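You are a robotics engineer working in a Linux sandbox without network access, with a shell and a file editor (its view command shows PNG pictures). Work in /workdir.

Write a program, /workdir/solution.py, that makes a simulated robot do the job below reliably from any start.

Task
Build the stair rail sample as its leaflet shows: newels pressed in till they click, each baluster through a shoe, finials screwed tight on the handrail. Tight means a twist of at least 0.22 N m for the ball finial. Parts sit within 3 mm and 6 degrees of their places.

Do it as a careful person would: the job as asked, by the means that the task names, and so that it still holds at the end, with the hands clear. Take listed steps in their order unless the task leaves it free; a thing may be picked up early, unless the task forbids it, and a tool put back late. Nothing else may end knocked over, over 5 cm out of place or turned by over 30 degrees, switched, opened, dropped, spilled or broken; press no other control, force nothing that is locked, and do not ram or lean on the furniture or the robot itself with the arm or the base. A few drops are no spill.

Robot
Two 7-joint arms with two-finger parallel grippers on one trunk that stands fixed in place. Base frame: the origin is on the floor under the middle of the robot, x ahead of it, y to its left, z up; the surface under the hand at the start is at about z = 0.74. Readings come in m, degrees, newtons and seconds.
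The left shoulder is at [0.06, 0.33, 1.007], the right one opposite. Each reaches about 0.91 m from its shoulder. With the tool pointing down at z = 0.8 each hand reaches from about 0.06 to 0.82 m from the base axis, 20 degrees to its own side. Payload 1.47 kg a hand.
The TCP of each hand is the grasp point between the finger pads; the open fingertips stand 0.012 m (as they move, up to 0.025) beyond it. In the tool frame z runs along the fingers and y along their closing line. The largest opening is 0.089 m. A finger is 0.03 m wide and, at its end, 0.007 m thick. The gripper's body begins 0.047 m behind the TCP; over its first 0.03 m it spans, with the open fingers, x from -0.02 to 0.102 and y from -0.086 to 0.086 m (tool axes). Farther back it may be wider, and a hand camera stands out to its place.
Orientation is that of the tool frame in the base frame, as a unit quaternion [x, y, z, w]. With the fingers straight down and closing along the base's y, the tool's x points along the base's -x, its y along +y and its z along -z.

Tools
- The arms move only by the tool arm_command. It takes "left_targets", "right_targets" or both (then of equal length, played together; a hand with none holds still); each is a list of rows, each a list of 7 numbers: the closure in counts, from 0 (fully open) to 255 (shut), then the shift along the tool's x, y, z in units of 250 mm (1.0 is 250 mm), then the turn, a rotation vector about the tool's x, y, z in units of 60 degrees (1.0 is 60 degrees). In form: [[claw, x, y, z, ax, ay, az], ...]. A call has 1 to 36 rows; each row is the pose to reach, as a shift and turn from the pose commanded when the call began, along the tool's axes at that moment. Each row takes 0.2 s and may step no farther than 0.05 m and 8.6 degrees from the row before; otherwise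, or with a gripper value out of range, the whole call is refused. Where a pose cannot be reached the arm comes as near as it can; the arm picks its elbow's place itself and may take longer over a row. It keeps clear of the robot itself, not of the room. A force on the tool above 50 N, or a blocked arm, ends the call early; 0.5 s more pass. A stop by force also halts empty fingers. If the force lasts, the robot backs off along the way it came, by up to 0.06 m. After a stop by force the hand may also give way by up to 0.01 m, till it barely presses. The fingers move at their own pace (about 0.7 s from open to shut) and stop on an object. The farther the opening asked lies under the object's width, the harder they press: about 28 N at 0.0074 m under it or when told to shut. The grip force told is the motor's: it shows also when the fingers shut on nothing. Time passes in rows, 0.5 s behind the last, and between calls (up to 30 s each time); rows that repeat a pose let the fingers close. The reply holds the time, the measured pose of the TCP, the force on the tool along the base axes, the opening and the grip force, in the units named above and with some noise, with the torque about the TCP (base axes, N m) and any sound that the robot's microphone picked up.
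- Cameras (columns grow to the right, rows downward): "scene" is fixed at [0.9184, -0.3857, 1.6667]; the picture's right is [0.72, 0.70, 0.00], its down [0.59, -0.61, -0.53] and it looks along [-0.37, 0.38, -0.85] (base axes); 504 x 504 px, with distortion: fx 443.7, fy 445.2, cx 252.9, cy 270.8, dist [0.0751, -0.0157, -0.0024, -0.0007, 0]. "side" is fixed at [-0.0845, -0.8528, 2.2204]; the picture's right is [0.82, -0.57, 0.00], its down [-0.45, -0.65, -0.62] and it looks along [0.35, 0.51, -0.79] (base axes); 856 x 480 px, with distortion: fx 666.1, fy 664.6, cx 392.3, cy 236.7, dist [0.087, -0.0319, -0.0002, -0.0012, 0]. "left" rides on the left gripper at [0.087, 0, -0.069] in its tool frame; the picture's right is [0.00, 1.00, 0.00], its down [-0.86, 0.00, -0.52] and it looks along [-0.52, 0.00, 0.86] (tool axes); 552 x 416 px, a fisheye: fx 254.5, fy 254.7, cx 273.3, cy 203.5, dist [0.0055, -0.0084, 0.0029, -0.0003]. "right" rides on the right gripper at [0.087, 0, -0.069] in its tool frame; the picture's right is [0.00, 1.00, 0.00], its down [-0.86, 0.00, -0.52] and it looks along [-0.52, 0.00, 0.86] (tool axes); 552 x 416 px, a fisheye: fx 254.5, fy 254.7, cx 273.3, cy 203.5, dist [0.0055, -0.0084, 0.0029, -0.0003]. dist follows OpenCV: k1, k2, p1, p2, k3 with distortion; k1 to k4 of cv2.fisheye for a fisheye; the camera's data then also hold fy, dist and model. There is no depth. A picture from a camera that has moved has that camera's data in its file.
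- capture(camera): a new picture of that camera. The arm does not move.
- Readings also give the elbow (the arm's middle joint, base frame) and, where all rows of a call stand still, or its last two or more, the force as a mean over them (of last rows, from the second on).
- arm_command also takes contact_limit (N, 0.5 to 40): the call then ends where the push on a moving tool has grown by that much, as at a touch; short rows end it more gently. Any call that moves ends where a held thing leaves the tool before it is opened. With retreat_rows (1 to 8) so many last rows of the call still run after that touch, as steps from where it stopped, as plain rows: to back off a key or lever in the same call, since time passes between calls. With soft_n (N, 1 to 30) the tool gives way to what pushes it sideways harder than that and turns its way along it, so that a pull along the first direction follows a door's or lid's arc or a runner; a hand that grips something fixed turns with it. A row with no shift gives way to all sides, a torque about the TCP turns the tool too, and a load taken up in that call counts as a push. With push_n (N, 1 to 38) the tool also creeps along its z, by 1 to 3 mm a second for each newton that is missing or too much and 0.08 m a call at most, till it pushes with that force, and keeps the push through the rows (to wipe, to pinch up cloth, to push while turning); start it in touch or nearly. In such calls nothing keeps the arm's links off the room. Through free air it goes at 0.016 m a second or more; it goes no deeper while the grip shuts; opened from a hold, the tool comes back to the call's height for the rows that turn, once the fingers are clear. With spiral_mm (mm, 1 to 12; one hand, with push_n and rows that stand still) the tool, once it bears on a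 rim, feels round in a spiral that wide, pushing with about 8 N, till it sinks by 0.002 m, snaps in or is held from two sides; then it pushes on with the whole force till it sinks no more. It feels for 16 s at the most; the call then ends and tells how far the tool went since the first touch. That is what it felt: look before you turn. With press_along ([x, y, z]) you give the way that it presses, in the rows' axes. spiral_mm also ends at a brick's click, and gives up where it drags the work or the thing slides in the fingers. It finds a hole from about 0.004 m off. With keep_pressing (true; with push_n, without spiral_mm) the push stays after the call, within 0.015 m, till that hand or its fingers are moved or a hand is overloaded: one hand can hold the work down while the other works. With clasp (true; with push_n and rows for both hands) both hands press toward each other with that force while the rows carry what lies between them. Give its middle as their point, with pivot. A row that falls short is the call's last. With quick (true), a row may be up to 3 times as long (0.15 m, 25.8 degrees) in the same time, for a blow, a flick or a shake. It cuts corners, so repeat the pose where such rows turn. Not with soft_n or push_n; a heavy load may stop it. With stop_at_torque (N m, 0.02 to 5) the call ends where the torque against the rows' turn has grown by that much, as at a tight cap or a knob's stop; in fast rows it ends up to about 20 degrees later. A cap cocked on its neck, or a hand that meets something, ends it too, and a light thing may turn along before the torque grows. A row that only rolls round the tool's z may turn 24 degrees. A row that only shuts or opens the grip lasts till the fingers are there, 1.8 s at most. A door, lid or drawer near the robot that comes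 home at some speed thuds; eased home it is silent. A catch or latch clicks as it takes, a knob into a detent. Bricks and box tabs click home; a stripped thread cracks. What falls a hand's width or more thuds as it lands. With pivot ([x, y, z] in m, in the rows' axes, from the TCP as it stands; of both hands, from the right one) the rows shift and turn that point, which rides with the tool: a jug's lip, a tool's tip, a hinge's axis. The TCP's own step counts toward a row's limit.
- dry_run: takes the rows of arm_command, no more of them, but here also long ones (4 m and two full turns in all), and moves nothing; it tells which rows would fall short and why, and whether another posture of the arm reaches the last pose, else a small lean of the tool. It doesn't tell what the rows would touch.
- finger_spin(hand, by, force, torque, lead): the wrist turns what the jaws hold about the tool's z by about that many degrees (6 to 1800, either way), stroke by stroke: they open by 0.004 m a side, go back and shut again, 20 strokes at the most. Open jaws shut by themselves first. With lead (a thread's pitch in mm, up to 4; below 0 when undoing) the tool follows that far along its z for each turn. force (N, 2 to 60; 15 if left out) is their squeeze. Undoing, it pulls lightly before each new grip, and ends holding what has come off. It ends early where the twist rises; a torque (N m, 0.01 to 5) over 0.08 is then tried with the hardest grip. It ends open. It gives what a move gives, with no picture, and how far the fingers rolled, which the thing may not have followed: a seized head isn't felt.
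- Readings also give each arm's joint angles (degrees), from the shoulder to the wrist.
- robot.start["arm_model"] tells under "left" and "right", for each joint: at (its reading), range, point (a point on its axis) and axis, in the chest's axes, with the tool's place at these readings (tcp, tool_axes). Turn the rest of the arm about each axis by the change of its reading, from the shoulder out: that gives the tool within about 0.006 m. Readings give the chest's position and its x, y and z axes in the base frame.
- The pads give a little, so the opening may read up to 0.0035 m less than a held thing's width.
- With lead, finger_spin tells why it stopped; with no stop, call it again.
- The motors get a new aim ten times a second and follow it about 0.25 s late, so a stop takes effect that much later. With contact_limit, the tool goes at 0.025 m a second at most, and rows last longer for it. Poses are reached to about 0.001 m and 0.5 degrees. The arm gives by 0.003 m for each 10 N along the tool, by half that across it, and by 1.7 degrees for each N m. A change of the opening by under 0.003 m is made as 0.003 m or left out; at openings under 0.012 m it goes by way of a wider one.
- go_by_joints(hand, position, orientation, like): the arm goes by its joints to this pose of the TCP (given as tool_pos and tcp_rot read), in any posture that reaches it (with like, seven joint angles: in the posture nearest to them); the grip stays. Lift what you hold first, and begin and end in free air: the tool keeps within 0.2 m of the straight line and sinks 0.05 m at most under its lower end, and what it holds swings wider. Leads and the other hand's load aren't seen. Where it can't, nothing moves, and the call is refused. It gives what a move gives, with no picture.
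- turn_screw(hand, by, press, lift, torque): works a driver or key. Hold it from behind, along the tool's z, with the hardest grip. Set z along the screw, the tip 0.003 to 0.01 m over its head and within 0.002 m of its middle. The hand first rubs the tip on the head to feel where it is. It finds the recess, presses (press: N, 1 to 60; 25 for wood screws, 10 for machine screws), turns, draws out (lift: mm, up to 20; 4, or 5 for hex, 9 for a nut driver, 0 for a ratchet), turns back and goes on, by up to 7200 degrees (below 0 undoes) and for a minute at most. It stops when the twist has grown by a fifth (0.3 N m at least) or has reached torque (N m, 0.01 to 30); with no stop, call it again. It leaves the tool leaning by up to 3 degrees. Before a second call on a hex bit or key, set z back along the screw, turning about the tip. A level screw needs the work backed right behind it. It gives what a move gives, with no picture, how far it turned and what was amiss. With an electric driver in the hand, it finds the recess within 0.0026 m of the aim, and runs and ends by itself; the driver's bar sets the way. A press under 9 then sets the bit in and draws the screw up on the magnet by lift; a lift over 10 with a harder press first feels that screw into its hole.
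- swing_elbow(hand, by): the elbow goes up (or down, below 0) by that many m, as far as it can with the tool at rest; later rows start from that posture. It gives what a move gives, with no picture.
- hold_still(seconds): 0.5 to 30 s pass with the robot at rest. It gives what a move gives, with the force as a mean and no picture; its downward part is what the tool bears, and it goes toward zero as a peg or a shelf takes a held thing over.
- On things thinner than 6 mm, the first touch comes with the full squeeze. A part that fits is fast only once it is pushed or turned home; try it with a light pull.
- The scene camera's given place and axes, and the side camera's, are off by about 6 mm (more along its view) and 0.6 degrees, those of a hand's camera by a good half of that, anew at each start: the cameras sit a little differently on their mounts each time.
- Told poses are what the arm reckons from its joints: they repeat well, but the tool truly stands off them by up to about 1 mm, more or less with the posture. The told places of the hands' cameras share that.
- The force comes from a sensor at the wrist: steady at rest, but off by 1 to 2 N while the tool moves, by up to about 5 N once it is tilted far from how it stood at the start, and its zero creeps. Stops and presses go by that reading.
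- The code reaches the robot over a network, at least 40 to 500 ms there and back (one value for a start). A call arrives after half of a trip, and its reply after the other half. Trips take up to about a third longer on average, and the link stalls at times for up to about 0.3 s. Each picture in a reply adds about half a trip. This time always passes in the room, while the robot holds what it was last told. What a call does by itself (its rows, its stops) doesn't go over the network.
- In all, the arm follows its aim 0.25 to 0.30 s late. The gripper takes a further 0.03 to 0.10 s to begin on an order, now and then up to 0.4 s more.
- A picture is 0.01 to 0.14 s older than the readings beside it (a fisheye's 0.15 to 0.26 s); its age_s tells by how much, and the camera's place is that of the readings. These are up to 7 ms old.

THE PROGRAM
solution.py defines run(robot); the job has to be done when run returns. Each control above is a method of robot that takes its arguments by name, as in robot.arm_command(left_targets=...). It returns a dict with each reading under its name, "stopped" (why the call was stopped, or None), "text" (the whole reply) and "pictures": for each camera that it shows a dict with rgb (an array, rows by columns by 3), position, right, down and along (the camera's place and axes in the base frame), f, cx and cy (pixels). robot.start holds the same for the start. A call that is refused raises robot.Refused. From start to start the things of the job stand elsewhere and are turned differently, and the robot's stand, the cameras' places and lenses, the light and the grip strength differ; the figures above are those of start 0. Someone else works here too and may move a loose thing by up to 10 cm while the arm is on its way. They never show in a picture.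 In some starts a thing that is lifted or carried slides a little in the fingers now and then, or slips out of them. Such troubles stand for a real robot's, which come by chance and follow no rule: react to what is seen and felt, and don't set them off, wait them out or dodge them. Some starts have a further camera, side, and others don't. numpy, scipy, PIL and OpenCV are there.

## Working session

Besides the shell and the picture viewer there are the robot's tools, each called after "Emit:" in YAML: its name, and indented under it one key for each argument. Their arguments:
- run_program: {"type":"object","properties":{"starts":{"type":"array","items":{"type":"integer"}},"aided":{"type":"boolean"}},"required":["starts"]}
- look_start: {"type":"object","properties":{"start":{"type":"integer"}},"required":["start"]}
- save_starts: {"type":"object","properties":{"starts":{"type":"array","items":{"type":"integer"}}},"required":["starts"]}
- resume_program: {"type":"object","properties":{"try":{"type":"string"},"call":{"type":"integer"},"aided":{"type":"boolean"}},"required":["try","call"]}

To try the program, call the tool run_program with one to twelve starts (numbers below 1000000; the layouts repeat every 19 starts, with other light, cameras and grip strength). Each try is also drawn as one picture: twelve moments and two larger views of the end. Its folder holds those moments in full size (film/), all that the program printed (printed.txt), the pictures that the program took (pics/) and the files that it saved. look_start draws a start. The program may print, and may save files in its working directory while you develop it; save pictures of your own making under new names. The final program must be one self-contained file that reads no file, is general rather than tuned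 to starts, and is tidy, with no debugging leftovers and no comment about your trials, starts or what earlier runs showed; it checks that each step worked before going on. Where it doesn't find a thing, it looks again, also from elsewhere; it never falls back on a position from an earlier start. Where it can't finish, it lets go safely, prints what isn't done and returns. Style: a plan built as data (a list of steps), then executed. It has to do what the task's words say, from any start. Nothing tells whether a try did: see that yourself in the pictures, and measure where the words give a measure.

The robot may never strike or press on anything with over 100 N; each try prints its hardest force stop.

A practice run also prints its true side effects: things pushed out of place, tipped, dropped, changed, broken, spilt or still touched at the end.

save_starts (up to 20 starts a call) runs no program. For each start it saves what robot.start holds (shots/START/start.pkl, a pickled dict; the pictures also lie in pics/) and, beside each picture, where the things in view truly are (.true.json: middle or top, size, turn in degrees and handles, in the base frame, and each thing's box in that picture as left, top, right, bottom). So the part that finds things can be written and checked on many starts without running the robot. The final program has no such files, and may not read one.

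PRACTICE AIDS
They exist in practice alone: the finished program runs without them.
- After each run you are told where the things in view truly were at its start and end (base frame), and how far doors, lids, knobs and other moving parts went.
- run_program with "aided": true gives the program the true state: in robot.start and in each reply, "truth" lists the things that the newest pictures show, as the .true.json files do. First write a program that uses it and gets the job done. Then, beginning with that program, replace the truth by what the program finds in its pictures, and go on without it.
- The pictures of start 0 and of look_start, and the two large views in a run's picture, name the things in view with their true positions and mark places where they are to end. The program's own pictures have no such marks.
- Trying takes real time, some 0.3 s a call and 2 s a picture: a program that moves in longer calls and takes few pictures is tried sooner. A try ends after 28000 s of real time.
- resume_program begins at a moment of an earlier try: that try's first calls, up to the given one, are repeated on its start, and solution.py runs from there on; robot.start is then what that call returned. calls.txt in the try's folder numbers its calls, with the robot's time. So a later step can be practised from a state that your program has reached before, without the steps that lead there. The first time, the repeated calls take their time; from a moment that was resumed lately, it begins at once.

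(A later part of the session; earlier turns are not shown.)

```bash
cd /workdir; ls; wc -l src/*.py; cat src/00_head.py src/10_shapes.py
```

```text
bak
build.py
dev
log.txt
mont.py
pics
runs
shots
solution.py
src
start0
sv
tr.py
up.py
v
  127 src/00_head.py
  223 src/10_shapes.py
  160 src/20_view.py
  172 src/30_fit.py
  179 src/35_find.py
   92 src/40_chain.py
   87 src/45_arm.py
  217 src/50_plan.py
  125 src/60_hand.py
  118 src/65_layout.py
  341 src/70_work.py
 1841 total
"""Builds the stair rail sample with two arms and the cameras on their hands.

The hands survey the table, calibrate their cameras on it and fit edge models to the parts. The plan
is a list of steps; each step looks again, moves one part along a checked path and verifies the result.
Lengths are in metres (part drawings in millimetres), angles in degrees, poses are 4 x 4 matrices.
"""
import itertools
from collections import Counter, namedtuple

import cv2
import numpy as np
from scipy.optimize import least_squares
from scipy.sparse.csgraph import dijkstra
from scipy.spatial.transform import Rotation

MM = 0.001
TABLE = 0.74
HANDS = ("left", "right")


# ---------------------------------------------------------------- geometry

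def unit(v):
    v = np.asarray(v, float)
    return v / (np.linalg.norm(v, axis=-1, keepdims=True) + 1e-12)


def frame(axes=np.eye(3), origin=(0, 0, 0)):
    pose = np.eye(4)
    pose[:3, :3], pose[:3, 3] = axes, origin
    return pose


def shift(x=0.0, y=0.0, z=0.0):
    return frame(origin=(x, y, z))


def turn(axis, degrees):
    return frame(Rotation.from_euler(axis, degrees, degrees=True).as_matrix())


def inverse(pose):
    return frame(pose[:3, :3].T, -pose[:3, :3].T @ pose[:3, 3])


def carry(pose, points):
    return np.asarray(points) @ pose[:3, :3].T + pose[:3, 3]


def squared(axes):
    """The rotation matrix nearest to a rounded one."""
    u, _, vt = np.linalg.svd(np.asarray(axes, float))
    return u @ vt


def nudged(pose, twist, pivot):
    """The pose after a shift twist[:3] and a turn twist[3:] (radians) about the pivot."""
    axes = Rotation.from_rotvec(twist[3:]).as_matrix()
    return frame(axes, pivot + twist[:3] - axes @ pivot) @ pose


def angle_between(a, b):
    """Degrees of turn from one pose to another."""
    cosine = (np.sum(a[:3, :3] * b[:3, :3]) - 1) / 2
    return float(np.degrees(np.arccos(np.clip(cosine, -1, 1))))


def distance(a, b):
    return float(np.linalg.norm(a[:3, 3] - b[:3, 3]))


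def yaw_of(tool):
    """The turn of a tool's closing line about the vertical, as tool_pose takes it."""
    return float(np.degrees(np.arctan2(-tool[0, 1], tool[1, 1])))


def tool_pose(position, yaw, tilt=0.0):
    """A tool that points down, turned by yaw and leaning by tilt (above 0: camera on top)."""
    return shift(*position) @ turn("z", yaw) @ turn("y", 180 + tilt)


def box_table(rows):
    """Boxes given in millimetres as (x0, x1, y0, y1, z0, z1), as (poses, half sizes)."""
    spans = np.array(rows, float).reshape(-1, 3, 2) * MM
    return np.array([shift(*middle) for middle in spans.mean(2)]), np.abs(np.diff(spans)[..., 0]) / 2


def placed(pose, boxes):
    return pose @ boxes[0], boxes[1]


def joined(tables):
    return tuple(np.concatenate(column) for column in zip(*tables))


def within(points, room):
    """The points in the frame of each box of the room, as (axis, point, box)."""
    axes = room[0][:, :3, :3].transpose(2, 1, 0)
    return points @ axes - np.sum(axes * room[0][:, :3, 3].T, 1, keepdims=True)


def point_gaps(points, room):
    """The distance from each point to each box of the room."""
    return np.sqrt(np.sum(np.maximum(np.abs(within(points, room)) - room[1].T[:, None], 0) ** 2, 0))


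def gaps(poses, halves, room, far=0.04):
    """For boxes poses[..., k] with half sizes halves[k]: the gap to the nearest box of the room, at most far."""
    shape, (room_poses, room_halves) = poses.shape[:-2], room
    halves = np.broadcast_to(halves, shape + (3,)).reshape(-1, 3)
    poses = poses.reshape(-1, 4, 4)
    result = np.full(len(poses), far)
    apart = within(poses[:, :3, 3], room)
    outside = np.sum(np.maximum(np.abs(apart) - room_halves.T[:, None], 0) ** 2, 0)
    mine, theirs = np.nonzero(outside < (np.linalg.norm(halves, axis=1)[:, None] + far) ** 2)
    t, a, b = apart[:, mine, theirs].T, room_halves[theirs], halves[mine]
    axes = room_poses[theirs, :3, :3].transpose(0, 2, 1) @ poses[mine, :3, :3]
    size = np.abs(axes)
    gap = np.maximum((np.abs(t) - a - np.einsum("nij,nj->ni", size, b)).max(1),
                     (np.abs(np.einsum("ni,nij->nj", t, axes)) - b - np.einsum("ni,nij->nj", a, size)).max(1))
    i, j = [1, 2, 0], [2, 0, 1]
    across = np.abs(t[:, j, None] * axes[:, i] - t[:, i, None] * axes[:, j]) - a[:, i, None] * size[:, j] \
        - a[:, j, None] * size[:, i] - b[:, None, i] * size[:, :, j] - b[:, None, j] * size[:, :, i]
    length = np.sqrt(np.maximum(1 - axes ** 2, 1e-9))
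    np.minimum.at(result, mine, np.maximum(gap, np.where(length > 0.05, across / length, -1).max((1, 2))))
    return result.reshape(shape)


# ---------------------------------------------------------------- the parts as drawings

def oblong(z, length, width=None, x=0.0, y=0.0):
    a, b = length / 2, (width or length) / 2
    return np.array([[x + a, y + b, z], [x - a, y + b, z], [x - a, y - b, z], [x + a, y - b, z]])


def circle(z, radius, x=0.0, y=0.0, corners=16):
    t = np.arange(corners) * 2 * np.pi / corners
    radius = radius * (1 + 1 / np.cos(np.pi / corners)) / 2
    return np.stack([x + radius * np.cos(t), y + radius * np.sin(t), np.full(corners, float(z))], 1)


def squares(*sections):
    return [oblong(z, side) for z, side in sections]


def turned(*sections, x=0.0, corners=16):
    return [circle(z, radius, x, corners=corners) for z, radius in sections]


def moulding(half_length, *profile):
    """A bar along x; its profile (y, z) runs anticlockwise."""
    return [np.array([[x, y, z] for y, z in profile], float) for x in (-half_length, half_length)]


SILHOUETTE, STEP, CREASE = 0, 1, 2
WOOD, IRON, WHITE, STEEL = range(4)


class Shape:
    """A rigid thing: stacks of rings for its look, marks on its faces and boxes for its bulk.

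    solids: (material, rings); marks: (outline, face normal, is the inside brighter); hollow: rings of a bore.
    """

    def __init__(self, solids, boxes, marks=(), hollow=None, spacing=3.0, turns=1):
        self.material = solids[0][0]
        self.boxes = box_table(boxes)
        self.turns = turns
        self.labels = [np.array(outline) * MM for outline, _, brighter in marks if brighter]
        self._edges, self._hulls = [], []
        for material, rings in solids:
            self._add_solid(material, np.array(rings, float), hollow)
        for outline, normal, brighter in marks:
            self._add_mark(np.array(outline, float), np.array(normal, float), brighter)
        self._sample(spacing)
        most = max(len(hull) for hull in self._hulls)
        self.planes = np.array([np.resize(hull, (most, 4)) for hull in self._hulls]) * [1, 1, 1, MM]
        self.corners = np.concatenate([np.concatenate(rings) for _, rings in solids]) * MM
        self.middle = (self.corners.min(0) + self.corners.max(0)) / 2
        self.radius = np.linalg.norm(self.corners - self.middle, axis=1).max()

    def _add_solid(self, material, rings, hollow):
        axis = unit(rings[-1].mean(0) - rings[0].mean(0))
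        normals, centres = self._faces(rings)
        for k in range(len(rings) - 1):
            sides = np.c_[normals[k], np.sum(normals[k] * centres[k], 1)]
            ends = [[*-axis, -axis @ rings[k, 0]], [*axis, axis @ rings[k + 1, 0]]]
            if hollow is None and axis @ (rings[k + 1, 0] - rings[k, 0]) > 0.01:
                self._hulls.append(np.r_[sides, ends])
        if hollow is None:
            return self._add_skin(material, rings, axis)
        bore = np.array(hollow, float)
        self._add_skin(material, np.r_[bore[:1], rings, bore[::-1]], None)
        sides = np.c_[normals.reshape(-1, 3), np.sum(normals * centres, 2).ravel()]
        for normal, centre in zip(*[faces[0] for faces in self._faces(bore)]):
            self._hulls.append(np.r_[sides, [[*-axis, -axis @ rings[0, 0]], ends[1], [*-normal, -normal @ centre]]])

    @staticmethod
    def _faces(rings):
        beside = np.roll(rings, -1, 1)
        normals = unit(np.cross(beside[1:] - rings[:-1], rings[1:] - beside[:-1]))
        return normals, (rings[:-1] + rings[1:] + beside[:-1] + beside[1:]) / 4

    def _add_skin(self, material, rings, axis):
        """Edges with the two faces that meet there; without an axis the rings close on themselves."""
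        normals, centres = self._faces(rings)
        count, corners = rings.shape[:2]
        for k, j in itertools.product(range(count), range(corners)):
            a, b = rings[k, j], rings[k, (j + 1) % corners]
            if k < count - 1:
                self._edges.append((a, rings[k + 1, j], normals[k, j - 1], normals[k, j],
                                    centres[k, j - 1], centres[k, j], material, corners < 12, 0))
            if axis is None and k == count - 1:
                continue
            below = (normals[k - 1, j], centres[k - 1, j]) if k or axis is None else (-axis, rings[0].mean(0))
            above = (normals[k, j], centres[k, j]) if k < count - 1 else (axis, rings[k].mean(0))
            self._edges.append((a, b, below[0], above[0], below[1], above[1], material, True, 0))

    def _add_mark(self, outline, normal, brighter):
        middle = outline.mean(0)
        for a, b in zip(outline, np.roll(outline, -1, 0)):
            beyond = a + b - middle
            sides = (middle, beyond) if brighter else (beyond, middle)
            self._edges.append((a, b, normal, normal, *sides, self.material, False, 1))

    def _sample(self, spacing):
        a, b, n1, n2, c1, c2, material, crisp, mark = (np.array(column) for column in zip(*self._edges))
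        length = np.linalg.norm(b - a, axis=1)
        along = unit(b - a)
        into = [unit(c - a - along * np.sum((c - a) * along, 1, keepdims=True)) for c in (c1, c2)]
        counts = np.maximum(1, np.round(length / spacing)).astype(int)
        edge = np.repeat(np.arange(len(a)), counts)
        share = np.concatenate([(np.arange(n) + 0.5) / n for n in counts])
        self.points = (a[edge] + (b - a)[edge] * share[:, None]) * MM
        self.along, self.length = along[edge], (length / counts)[edge] * MM
        self.normals, self.into = np.stack([n1, n2], 1)[edge], np.stack(into, 1)[edge]
        self.sharp = (crisp & (np.sum(n1 * n2, 1) < 0.93))[edge]
        self.stuff, self.mark = material[edge], mark[edge] > 0

    def hides(self, eye, points, slack=0.0003):
        """Which of the points lie behind this thing as seen from the eye (all in its own frame)."""
        rays = points - eye
        reach = np.clip((rays @ (self.middle - eye)) / np.sum(rays * rays, 1), 0, 1)
        near = np.linalg.norm(eye + rays * reach[:, None] - self.middle, axis=1) < self.radius
        hidden = np.zeros(len(points), bool)
        if near.any():
            room = (self.planes[..., 3] - slack - self.planes[..., :3] @ eye)[..., None]
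            rate = self.planes[..., :3] @ rays[near].T
            crossing = room / np.where(np.abs(rate) < 1e-12, 1e-12, rate)
            enter = np.where(rate < -1e-12, crossing, 0).max(1)
            leave = np.where(rate > -1e-12, crossing, 1).min(1)
            hidden[near] = (np.maximum(enter, 0) < np.minimum(leave, 1)).any(0)
        return hidden

    def contains(self, points, slack=0.0):
        return ((self.planes[..., :3] @ points.T) < self.planes[..., 3:] + slack).all(1).any(0)

    def alike(self):
        """The turns that leave the thing looking the same."""
        return [turn("z", 360 * k / self.turns) for k in range(self.turns)]


UP, DOWNWARD = (0, 0, 1), (0, 0, -1)
BALUSTER_HOLES, NEWEL_HOLES, DOWELS = (-102, -34, 34, 102), (-170, 170), (-68, 68)


def newel_shape(material, body, marks=()):
    return Shape([*[(material, rings) for rings in body], (material, squares((0, 24), (22, 24))),
                  (STEEL, turned((180, 4), (233, 4), corners=12))],
                 [(-12, 12, -12, 12, 0, 22), (-21, 21, -21, 21, 22, 180), (-4, 4, -4, 4, 180, 233)],
                 marks, spacing=4, turns=4)


def flutes():
    face = [np.array([[21, y - 1.4, 62], [21, y + 1.4, 62], [21, y + 1.4, 162], [21, y - 1.4, 162]])
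            for y in (-9, 0, 9)]
    return [(carry(turn("z", yaw), outline), carry(turn("z", yaw), (1, 0, 0)), False)
            for yaw in (0, 90, 180, 270) for outline in face]


def skirt_shape(material):
    walls = [(-29.5, 29.5, 21.7, 29.5, 0, 26), (-29.5, 29.5, -29.5, -21.7, 0, 26)]
    walls += [(y0, y1, x0, x1, z0, z1) for x0, x1, y0, y1, z0, z1 in walls]
    return Shape([(material, squares((0, 59), (17.5, 59), (26, 49.5)))], walls, hollow=squares((0, 43.5), (26, 43.5)), turns=4)


def baluster_shape(ornament, radius):
    return Shape([(IRON, squares((0, 12.7), (182, 12.7))), (IRON, turned((182, 4), (189, 4), (193, 2), corners=12)),
                  (IRON, turned(*ornament))],
                 [(-6.4, 6.4, -6.4, 6.4, 0, 182), (-4, 4, -4, 4, 182, 193),
                  (-radius, radius, -radius, radius, ornament[0][0], ornament[-1][0])], spacing=4, turns=4)


BASE = Shape(
    [(WOOD, moulding(210, (50, 0), (50, 32), (-58, 32), (-63, 31), (-67, 27), (-68, 22), (-66, 16), (-50, 0))),
     *[(WOOD, turned((32, 4), (47, 4), x=x, corners=12)) for x in DOWELS]],
    [(-210, 210, -68, 50, 0, 32), (-72, -64, -4, 4, 32, 47), (64, 72, -4, 4, 32, 47)],
    [*[(oblong(32, 14, x=x), UP, False) for x in BALUSTER_HOLES],
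     *[(oblong(32, 25.4, x=x), UP, False) for x in NEWEL_HOLES],
     (oblong(32, 132, 17, y=-41.5), UP, True), (oblong(32, 50, 12, x=-172, y=-42), UP, True)], spacing=5)
SHOE_RAIL = Shape(
    [(WOOD, [oblong(0, 273.4, 45.5), oblong(15.6, 273.4, 45.5)])], [(-137, 137, -23, 23, 0, 16)],
    [mark for z, normal in ((16, UP), (0, DOWNWARD)) for mark in
     [*[(oblong(z, 14, x=x), normal, False) for x in BALUSTER_HOLES],
      *[(circle(z, 4.5, x, corners=8), normal, False) for x in DOWELS]]], spacing=4, turns=2)
HALF_RAIL = [(23, 0), (25.8, 19), *[(17.3 + 8.5 * np.cos(t), 31.5 + 8.5 * np.sin(t)) for t in np.radians(range(0, 91, 18))]]
HANDRAIL = Shape(
    [(WOOD, moulding(200, *HALF_RAIL, *[(-y, z) for y, z in HALF_RAIL[::-1]]))],
    [(-200, 200, -26, 26, 0, 40)],
    [(circle(z, 5, x, corners=8), normal, False) for x in NEWEL_HOLES for z, normal in ((40, UP), (0, DOWNWARD))],
    spacing=5, turns=2)
SHOE = Shape([(IRON, squares((0, 32), (9.5, 32), (22, 21)))], [(-16, 16, -16, 16, 0, 22)], spacing=2, turns=4)
TWISTED = baluster_shape(((80, 6), (86, 7.6), (146, 7.6), (152, 6)), 8)
KNUCKLE = baluster_shape(((96, 6.5), (101, 9), (107, 8.5), (115, 13), (121, 13), (129, 8.5), (135, 9), (140, 6.5)), 13)
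WHITE_NEWEL = newel_shape(WHITE, [squares((22, 42), (178, 42), (180, 39))], flutes())
OAK_NEWEL = newel_shape(WOOD, [
    squares((22, 42), (62, 42), (71, 30)), squares((140, 30), (148, 42), (178, 42), (180, 39)),
    turned((71, 14), (75, 17.5), (81, 14), (93, 18.7), (128, 13.5), (135, 17.5), (140, 14))])
WHITE_SKIRT, OAK_SKIRT = skirt_shape(WHITE), skirt_shape(WOOD)
FINIAL = Shape(
    [(WOOD, turned((0, 15.5), (15.2, 15.5), (17, 10),
                   *[(34.4 + 17.6 * np.sin(t), 17.6 * np.cos(t)) for t in np.radians(range(-54, 90, 17))]))],
    [(-14, 14, -14, 14, 0, 18), (-15.5, 15.5, -15.5, 15.5, 18, 52)],
    [(circle(0, 4.5, corners=8), DOWNWARD, False)], spacing=2.5, turns=24)
BALL = np.array([0, 0, 34.4]) * MM
RACK = Shape([(WOOD, [oblong(0, 240, 70), oblong(38, 240, 70)])], [(-120, 120, -35, 35, 0, 38)], spacing=5, turns=2)
STAND = Shape([(WOOD, [oblong(0, 170, 70), oblong(30, 170, 70)])], [(-85, 85, -35, 35, 0, 30)],
              [(oblong(30, 26, x=x), UP, False) for x in (-45, 45)], spacing=5, turns=2)
LEAFLET = Shape(
    [(WHITE, moulding(210, (0, 0), (1, 0), (154, 265.5), (153, 266)))],
    [(-210, 210, 19 * k, 200, 0, 33.3 * (k + 1)) for k in range(8)],
    [([(x, 0.5 * up, 0.866 * up) for x, up in ((9, 21), (193, 21), (193, 73), (9, 73))], (0, -0.866, 0.5), False)],
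    spacing=10)
LEAFLET_PICTURE = Shape([(WOOD, [oblong(z, 195, 60, x=101, y=23) for z in (0, 42)])], [(9, 193, 0, 46, 0, 42)])


def finger_tip(opening):
    """How far the fingertips stand beyond the TCP; the fingers swing on links of 55 mm."""
    return (np.sqrt(55 ** 2 - (opening / MM / 2 - 9) ** 2) - 30) * MM


def gripper_rows(opening):
    """The hand as boxes in the tool frame (millimetres); the first four are the fingers."""
    y, tip = opening / MM / 2, finger_tip(opening) / MM
    side = [(-16, 16, y, y + 8, tip - 12, tip), (-16, 16, y, y + 14, tip - 62, tip - 12),
            (-12, 12, y, y + 24, tip - 75, tip - 50), (-9, 9, 30, y * 0.8 + 54, tip - 105, tip - 62)]
    rows = [row for x0, x1, y0, y1, z0, z1 in side for row in ((x0, x1, y0, y1, z0, z1), (x0, x1, -y1, -y0, z0, z1))]
    return rows + [(-22, 30, -53, 53, -80, -45), (-38, 38, -55, 55, -170, -80), (-58, -30, -20, 20, -122, -82),
                   (72, 113, -16, 16, -100, -65), (35, 90, -12, 12, -130, -85)]
```

```bash
cd /workdir; cat src/60_hand.py src/70_work.py
```

```text
# ---------------------------------------------------------------- moving the hands

class Trouble(Exception):
    """Something did not go as planned; a fresh look and another try may mend it."""
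    part = None


class Lost(Trouble):
    """A part is not where it was believed to be."""

    def __init__(self, part, how="is not where it was"):
        super().__init__(f"the {part.name} {how}")
        self.part = part


WIDEST = 0.0889
CAMERA = shift(0.08665, 0, -0.0693) @ turn("z", 90) @ turn("x", -31.13)


class Hand(Arm):
    """An arm at work: sends its moves, keeps its readings and takes its pictures.

    tool is the measured pose and aim the commanded one, both as its camera reckons them. way_out lists
    the poses through which the hand can leave a tight place.
    """

    def __init__(self, robot, name):
        super().__init__(name, robot.start)
        self.robot, self.side = robot, 1 if name == "left" else -1
        self.mount, self.colour, self.offset = np.eye(4), None, np.zeros(3)
        self.claw, self.way_out = 0, []
        self.held, self.grip, self.origin = None, None, None
        self.note(robot.start)

    def note(self, reply, way=None):
        """Takes in a reply; way is the (start, end) of the commanded move, where the aim is known to follow it."""
        def reading(key):
            return reply[f"{self.name}_{key}"]
        self.tool = frame(Rotation.from_quat(reading("tcp_rot")).as_matrix(), reading("tool_pos") + self.offset)
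        self.joints, self.opening = np.radians(reading("joint angles")), reading("grip_width")
        self.force, self.torque = np.array(reading("force")), np.array(reading("wrist_torque"))
        self.stopped, self.text = reply.get("stopped"), reply.get("text", "")
        if way is None:
            self.aim = self.tool
        else:
            self.aim = min(line(*way, 0.0002), key=lambda pose: distance(pose, self.tool)) if self.stopped else way[1]
        if self.held:
            part, self.held.pose = self.held, self.tool @ self.grip
            if self.opening < self.origin.width / 2 or "left the tool" in str(self.stopped):
                self.held = None
                raise Lost(part, "slipped out of the fingers")

    def hold(self, part, origin):
        """Notes that the part is in the fingers, and the visit at which it was taken."""
        self.held, self.grip, self.origin = part, inverse(self.tool) @ part.pose, origin

    def play(self, poses, **options):
        """Runs through the poses, a row each, and tells whether it came to the end."""
        for first in range(0, len(poses), 36):
            some = np.array(poses[first:first + 36])
            steps = inverse(self.aim) @ some
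            rows = np.c_[np.full(len(steps), self.claw), steps[:, :3, 3] / 0.25,
                         Rotation.from_matrix(steps[:, :3, :3]).as_rotvec(degrees=True) / 60]
            self.note(self.robot.arm_command(**{self.name + "_targets": rows.tolist()}, **options), (self.aim, some[-1]))
            if self.stopped:
                return False
        return True

    def move(self, pose, step=0.015, **options):
        return self.play(line(self.aim, pose, step), **options)

    def open_to(self, opening):
        claw = int(np.clip(round(255 * (1 - opening / WIDEST)), 0, 255))
        if claw != self.claw:
            self.claw = claw
            self.play([self.aim])

    def wait(self, seconds=0.5):
        self.note(self.robot.hold_still(seconds=seconds), (self.aim, self.aim))

    def back_out(self):
        while self.way_out:
            self.move(self.way_out.pop(0), 0.01)

    def go(self, tool, joints):
        """One leg in joint space, halved where it bows far out; where it is refused, the same way in rows."""
        way = np.linspace(self.joints, joints, 11)
        tools = self.chain.forward(way)[0]
        places = tools[:, :3, 3]
        if np.linalg.norm(places - np.linspace(*places[[0, -1]], 11), axis=1).max() > 0.16 \
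                or places[:, 2].min() < places[[0, -1], 2].min() - 0.035:
            self.go(tools[5], way[5])
            return self.go(tool, joints)
        try:
            reply = self.robot.go_by_joints(
                hand=self.name, position=(tool[:3, 3] - self.offset).tolist(),
                orientation=Rotation.from_matrix(tool[:3, :3]).as_quat().tolist(), like=np.degrees(joints).tolist())
            self.note(reply, None if reply["stopped"] else (tool, tool))
        except self.robot.Refused:
            self.play([*self.chain.forward(self.between(self.joints, joints, 0.025))[0][1:-1], tool])
        if self.stopped or distance(self.tool, tool) > 0.008:
            self.aim = self.tool
            raise Trouble(f"the {self.name} hand did not get through: {self.stopped}")

    def travel(self, stop, room):
        load = self.held and placed(self.grip, self.held.shape.boxes)
        tries = (self.route(self.joints, stop.joints, self.opening, room, load, margin)
                 for margin in (0.02, 0.02, 0.015, 0.01))
        corners = next((corners for corners in tries if corners is not None), None)
        if corners is None:
            raise Trouble(f"no clear way for the {self.name} hand")
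        for joints in corners[1:-1]:
            self.go(self.chain.forward(joints)[0][0], joints)
        self.go(*stop)

    def look(self):
        self.wait()
        picture = self.robot.capture(camera=self.name)["pictures"][self.name]
        seen = told_pose(picture) @ inverse(CAMERA)
        change = seen[:3, 3] - self.tool[:3, 3]
        self.offset, self.aim, self.tool = self.offset + change, shift(*change) @ self.aim, seen
        if self.held:
            self.held.pose = self.tool @ self.grip
        return View(picture, self.tool, self.opening, self.mount, self.colour)

# ---------------------------------------------------------------- the work

SURVEY = [(0.60, 0.36, 20), (0.66, 0.28, 90), (0.45, 0.30, 90), (0.58, 0.10, 180),
          (0.62, 0.42, 180), (0.66, 0.35, 270), (0.55, 0.12, 270), (0.45, 0.42, 270)]
# Steps across and along the fingers' closing line at which a part that catches is tried again.
PECKS = sorted(itertools.product(range(-4, 5), range(-2, 3)), key=lambda peck: peck[0] ** 2 + 2.5 * peck[1] ** 2)[1:31]


def level_axes(tool):
    """Axes across the fingers' closing line, along it and upward."""
    across = unit(np.cross(tool[:3, 1], UP))
    return np.c_[across, np.cross(UP, across), UP]


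class Workshop(Layout):
    """The two hands at work on the things on the table."""

    def __init__(self, robot):
        super().__init__([Hand(robot, name) for name in HANDS])
        self.rounds = 0

    def other(self, hand):
        return self.hands[hand is self.hands[0]]

    # ------------------------------------------------------------ getting about

    def room_for(self, hand):
        return room_of(self.without(hand.held), self.other(hand).boxes())

    def stop_at(self, hand, tools, margin=0.012):
        """The first of the tool poses that is within reach and clear of things, with a posture for it, or None."""
        room = self.room_for(hand)
        for tool, joints, strain in zip(tools, *hand.chain.postures(np.array(tools))):
            if np.isfinite(strain) and hand.clearance(joints[None], hand.opening, room) > margin:
                return Stop(tool, joints)
        return None

    def travel(self, hand, stop):
        hand.travel(stop, self.room_for(hand))

    def park(self, hand):
        tool = tool_pose((0.30, 0.5 * hand.side, 1.1), 180)
        if distance(hand.tool, tool) > 0.02:
            self.travel(hand, self.stop_at(hand, [tool], -1))

    # ------------------------------------------------------------ looking

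    def look_round(self, hand):
        """Views of the hand's half of the table, from other spots each time; the first ones calibrate its camera."""
        self.park(self.other(hand))
        views = []
        for x, y, yaw in SURVEY:
            aside = self.rng.uniform(-1, 1, 3) * (0.03, 0.05, 20) * (hand.colour is not None)
            x, y, yaw = np.array([x, y * hand.side, yaw * hand.side]) + aside
            stop = self.stop_at(hand, [tool_pose((x - back, y, z), yaw) for z in (1.04, 1.09) for back in (0, 0.04)], 0.02)
            if stop:
                self.travel(hand, stop)
                hand.open_to(WIDEST)
                views.append(hand.look())
        if hand.colour is None:
            hand.colour = np.median([view.table_colour() for view in views], 0)
            for view in views:
                view.balance(hand.colour)
            hand.mount, _ = calibrate(views)
        return views

    def look_at(self, hand, spots, yaw):
        """A view from above of each spot that the hand can get over; yaw is the turn of the tool it likes best."""
        views = []
        for spot in spots:
            stop = self.stop_at(hand, [tool_pose(spot, yaw + spin, tilt) @ shift(z=-height) for height, tilt, spin in
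                                       itertools.product((0.07, 0.12, 0.19, 0.26), (0, 25, -25), (0, 180, 90, 270))])
            if stop:
                self.travel(hand, stop)
                views.append(hand.look())
        return views

    def search_for(self, lost=None):
        """Looks round till the things that are not where they were believed to be have been found again."""
        self.parts = self.without(lost)
        views = []
        for hand in sorted(self.hands, key=lambda hand: -hand.side * (lost.middle[1] if lost else 1)):
            views += self.look_round(hand)
            self.parts = [part for part in self.parts if part.seat is not None or self.is_there(part, views)]
            find_kit(views, self.parts, fallen=True)
            if len(self.parts) == KIT_SIZE:
                break

    def is_there(self, part, views):
        _, share, edges = self.refit(part, clearest(views, part.middle, 6), on_table(1.5, 1), search=False)
        return share > 0.25 or edges < 60

    def refit(self, part, views, free, pivot=None, search=True):
        """The part's pose as the views show it, the share of its edges that they bear out, and how many they show."""
        others = self.without(part)
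        pose = fit(part.shape, part.pose, views, free, others, pivot, search)
        return pose, *support(part.shape, pose, views, others)

    def locate(self, part, views, free, least=0.25, search=True):
        """Corrects the pose of a part as far as the views show it; what is built on it moves along."""
        pose, share, edges = self.refit(part, views, free, search=search)
        if edges < 25:
            return
        if share < least:
            raise Lost(part)
        part.pose = pose
        if part.seat is not None:
            part.seat = inverse(self.base.pose) @ pose
        for other in self.parts if part is self.base else []:
            if other.seat is not None:
                other.pose = pose @ other.seat

    def measure_grip(self, hand, views):
        """Notices whether the held part has slid in the fingers."""
        part, axes, pivot = hand.held, hand.tool[:3, :3], carry(hand.tool, (0, 0, 0.01))
        close, share, _ = self.refit(part, views, freedom((0.7, 0.3, 0.7), (0.3, 0.5, 0.3), axes), pivot, search=False)
        far, better, _ = self.refit(part, views, freedom((4, 0.3, 4), (0.3, 5, 0.3), axes), pivot)
        if better > share + 0.1:
            part.pose = far
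        elif part.shape not in (TWISTED, KNUCKLE):
            part.pose = close
        hand.grip = inverse(hand.tool) @ part.pose

    def measure_seat(self, place, seat, views):
        """Where the part has to go: the seat, shifted as the parts that receive it stand off theirs."""
        self.locate(self.base, views, on_table(2.5, 0.7))
        pose = self.base.pose @ seat
        hosts = [part for part in self.parts if part.seat is not None and part.name.endswith(place.host)
                 and abs(part.place.x - place.x) <= place.span]
        for host in hosts:
            self.locate(host, views, on_table(1, np.degrees(MM / max(host.shape.boxes[1][0, 0], 0.03))), least=0)
        if hosts:
            nominal = np.array([self.seat_of(host.place)[:2, 3] for host in hosts])
            found = np.array([host.pose[:3, 3] for host in hosts])
            along = found[-1] - found[0] if len(hosts) > 1 else hosts[0].pose[:3, 0]
            yaw = (np.degrees(np.arctan2(*(along @ pose[:3, :3])[1::-1])) + 45) % 90 - 45
            pose = shift(*found.mean(0)[:2]) @ turn("z", yaw) @ shift(*-nominal.mean(0)) @ pose
        return pose

    def inspect(self, part, views):
        """Makes sure that a part that was just built in sits where it should."""
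        self.refit(part, views, on_table(1, 1, 0.7))
        self.refit(part, views, freedom((4, 4, 6), (4, 4, 4)))

    # ------------------------------------------------------------ taking and leaving

    def take(self, hand, part, visit):
        grasp = inverse(visit.pose) @ visit.tool
        hand.open_to(visit.opening)
        ends = [carry(part.pose, part.shape.middle + (x * MM, 0, 0)) for x in HANDLING[part.shape].ends]
        views = self.look_at(hand, ends, yaw_of(visit.tool))
        self.travel(hand, visit.outside)
        self.locate(part, views + [hand.look()], on_table(2.5, 2.5, 0.6))
        tool = part.pose @ grasp
        hand.way_out = [tool @ inverse(visit.tool) @ visit.outside.tool]
        hand.move(hand.way_out[0])
        if not hand.move(tool, 0.004, contact_limit=8):
            raise Lost(part)
        hand.open_to(0)
        try:
            if abs(hand.opening - visit.width + 0.001) > 0.003:
                raise Lost(part)
            self.locate(part, [hand.look()], freedom((0.7, 1.5, 0.5), (0, 0, 2), level_axes(tool)), 0.1, search=False)
        except Lost:
            hand.open_to(visit.opening)
            raise
        part.seat = None
        hand.hold(part, visit._replace(pose=part.pose))
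        hand.way_out = [visit.raised.tool @ inverse(visit.tool) @ tool]
        hand.back_out()

    def lower(self, hand, pose):
        """Lowers the held part to the pose and tells whether it got there; where it catches, feels for the way on."""
        handling, goal = HANDLING[hand.held.shape], pose @ inverse(hand.grip)
        hand.way_out = [shift(z=hand.aim[2, 3] - goal[2, 3]) @ goal]
        hand.move(hand.way_out[0], 0.005)
        pecks = list(handling.play * np.array(PECKS) @ level_axes(goal)[:2, :2].T)
        spot, least = np.zeros(2), np.inf
        while True:
            hand.move(shift(*spot, -0.004) @ goal, 0.002, contact_limit=handling.touch)
            left = hand.tool[2, 3] - goal[2, 3]
            if left < least - 0.003:
                least, spots = left, [np.zeros(2)] * int(spot.any()) + [spot + peck for peck in pecks]
            if left < handling.home or not spots:
                return left < handling.home
            spot = spots.pop(0)
            hand.play([shift(z=0.0025) @ hand.aim, shift(*spot, left + 0.0025) @ goal])

    def let_go(self, hand, visit):
        hand.held, hand.way_out = None, [hand.aim @ inverse(visit.tool) @ visit.outside.tool]
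        hand.open_to(visit.opening)
        hand.back_out()

    def put_down(self, hand, visit):
        part = hand.held
        self.travel(hand, visit.raised)
        self.measure_grip(hand, [hand.look()])
        self.lower(hand, visit.pose)
        self.let_go(hand, visit)
        part.pose = visit.pose

    def screw(self, hand, goal):
        """Spins the finial under the hand down its stud till it is tight."""
        hand.held = None
        for _ in range(6):
            hand.note(hand.robot.finger_spin(hand=hand.name, by=1800, torque=0.3, lead=1.25))
            if hand.stopped:
                break

    # ------------------------------------------------------------ the steps

    def survey(self, _):
        find_kit([view for hand in self.hands for view in self.look_round(hand)], self.parts)
        if len(self.parts) < KIT_SIZE:
            self.search_for()
        self.mark_ground()

    def lay_ready(self, place):
        """Rearranges things till a part can be brought straight to the place; returns that move, or None."""
        for _ in range(8):
            move = self.direct_move(place)
            if move:
                move.part.place = place
                return move
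            move = self.detour(place)
            if not move:
                break
            self.park(self.other(move.arm))
            self.take(move.arm, move.part, move.take)
            self.put_down(move.arm, move.leave)
        return None

    def build_in(self, place):
        move = self.lay_ready(place)
        if not move:
            raise Trouble(f"there is no way to bring a {place.name}")
        part, hand, slide = move.part, move.arm, HANDLING[move.part.shape].slide
        seat = shift(z=-slide) @ inverse(self.base.pose) @ move.leave.pose
        self.park(self.other(hand))
        before = self.look_at(hand, [carry(self.base.pose, (x * MM, 0, z * MM)) for x, z in place.looks],
                              yaw_of(move.leave.tool))
        pose = self.measure_seat(place, seat, before) if before else None
        self.take(hand, part, move.take)
        self.travel(hand, move.leave.raised)
        views = [hand.look()]
        self.measure_grip(hand, views)
        pose = pose if before else self.measure_seat(place, seat, views)
        if not self.lower(hand, shift(z=slide) @ pose):
            raise Trouble(f"the {part.name} does not go in")
        if part.shape is FINIAL:
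            self.screw(hand, pose @ inverse(hand.grip))
        self.let_go(hand, move.leave)
        part.seat, part.pose = inverse(self.base.pose) @ pose, pose
        self.inspect(part, [hand.look()])

    def press(self, place):
        """Presses a newel, with the fingertips on both sides of its stud, harder and harder till it clicks."""
        newel = self.built_at(place)
        tools = newel.pose @ np.array([tool_pose((0, 0, 0.27), yaw) for yaw in range(0, 360, 45)])
        strain, hand, above = min(((strain, hand, Stop(tool, joints)) for hand in self.hands
                                   for tool, joints, strain in zip(tools, *hand.chain.postures(tools))),
                                  key=lambda item: item[0] + distance(item[1].tool, item[2].tool))
        if np.isinf(strain):
            raise Trouble(f"the {newel.name} is out of reach")
        self.park(self.other(hand))
        hand.open_to(0.014)
        self.travel(hand, above)
        self.locate(newel, [hand.look()], on_table(1, 1), least=0)
        hand.way_out = [shift(*newel.pose[:3, 3] + (0, 0, 0.27) - above.tool[:3, 3]) @ above.tool]
        on_top = shift(z=finger_tip(0.014) - 0.09) @ hand.way_out[0]
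        hand.move(hand.way_out[0])
        rest = hand.force
        if not hand.move(shift(z=0.008) @ on_top, 0.004, contact_limit=6):
            raise Trouble(f"the fingers do not get past the stud of the {newel.name}")
        hand.move(shift(z=-0.003) @ on_top, 0.002, contact_limit=5)
        for _ in range(10):
            push = hand.force - rest
            if "snap" in hand.text or push[2] > 46:
                break
            hand.move(shift(*push[:2] / 4000, -np.clip((48 - push[2]) / 3000, 0.002, 0.008)) @ hand.aim, 0.001)
        clicked = "snap" in hand.text
        hand.back_out()
        if not clicked:
            raise Trouble(f"the {newel.name} did not click")
        self.inspect(newel, [hand.look()])

    # ------------------------------------------------------------ the plan

    def clear_hands(self):
        """Gets the hands out of tight places; what they hold goes back to where it came from."""
        for hand in self.hands:
            hand.back_out()
            if hand.held:
                self.put_down(hand, hand.origin)

    def work_through(self, plan):
        """Carries out the steps in their order and returns those that are not done."""
        done, failures, trouble = [], Counter(), None
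        while len(done) < len(plan):
            step = next(step for step in plan if step not in done)
            try:
                if trouble:
                    self.clear_hands()
                    self.search_for(trouble.part)
                    done = [step for step in done if step.action not in ("build_in", "press") or self.built_at(step.place)]
                    trouble = None
                else:
                    getattr(self, step.action)(step.place)
                    done.append(step)
            except Trouble as new:
                print(f"Trouble at {step}: {new}")
                trouble = new
                failures[step] += 1
                if failures[step] > 5:
                    break
        return [step for step in plan if step not in done]


class Step(namedtuple("Step", "action place")):
    def __str__(self):
        where = f" {self.place.name} at {self.place.x} mm" if self.place else ""
        return self.action.replace("_", " ") + where


# The leaflet's order. Before the balusters wall the table off, the later parts are laid ready.
PLAN = [Step("survey", None),
        *[Step("build_in", place) for place in RAIL + SHOES],
        *[Step("lay_ready", place) for place in FINIALS + TOP + SKIRTS + NEWELS],
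        *[Step("build_in", place) for place in BALUSTERS],
        *[Step(action, place) for place in NEWELS for action in ("build_in", "press")],
        *[Step("build_in", place) for place in SKIRTS + TOP + FINIALS]]


def run(robot):
    shop = Workshop(robot)
    undone = shop.work_through(PLAN)
    shop.clear_hands()
    for hand in shop.hands:
        shop.park(hand)
    print("Not done: " + "; ".join(map(str, undone)) if undone else "The stair rail sample is built.")
```

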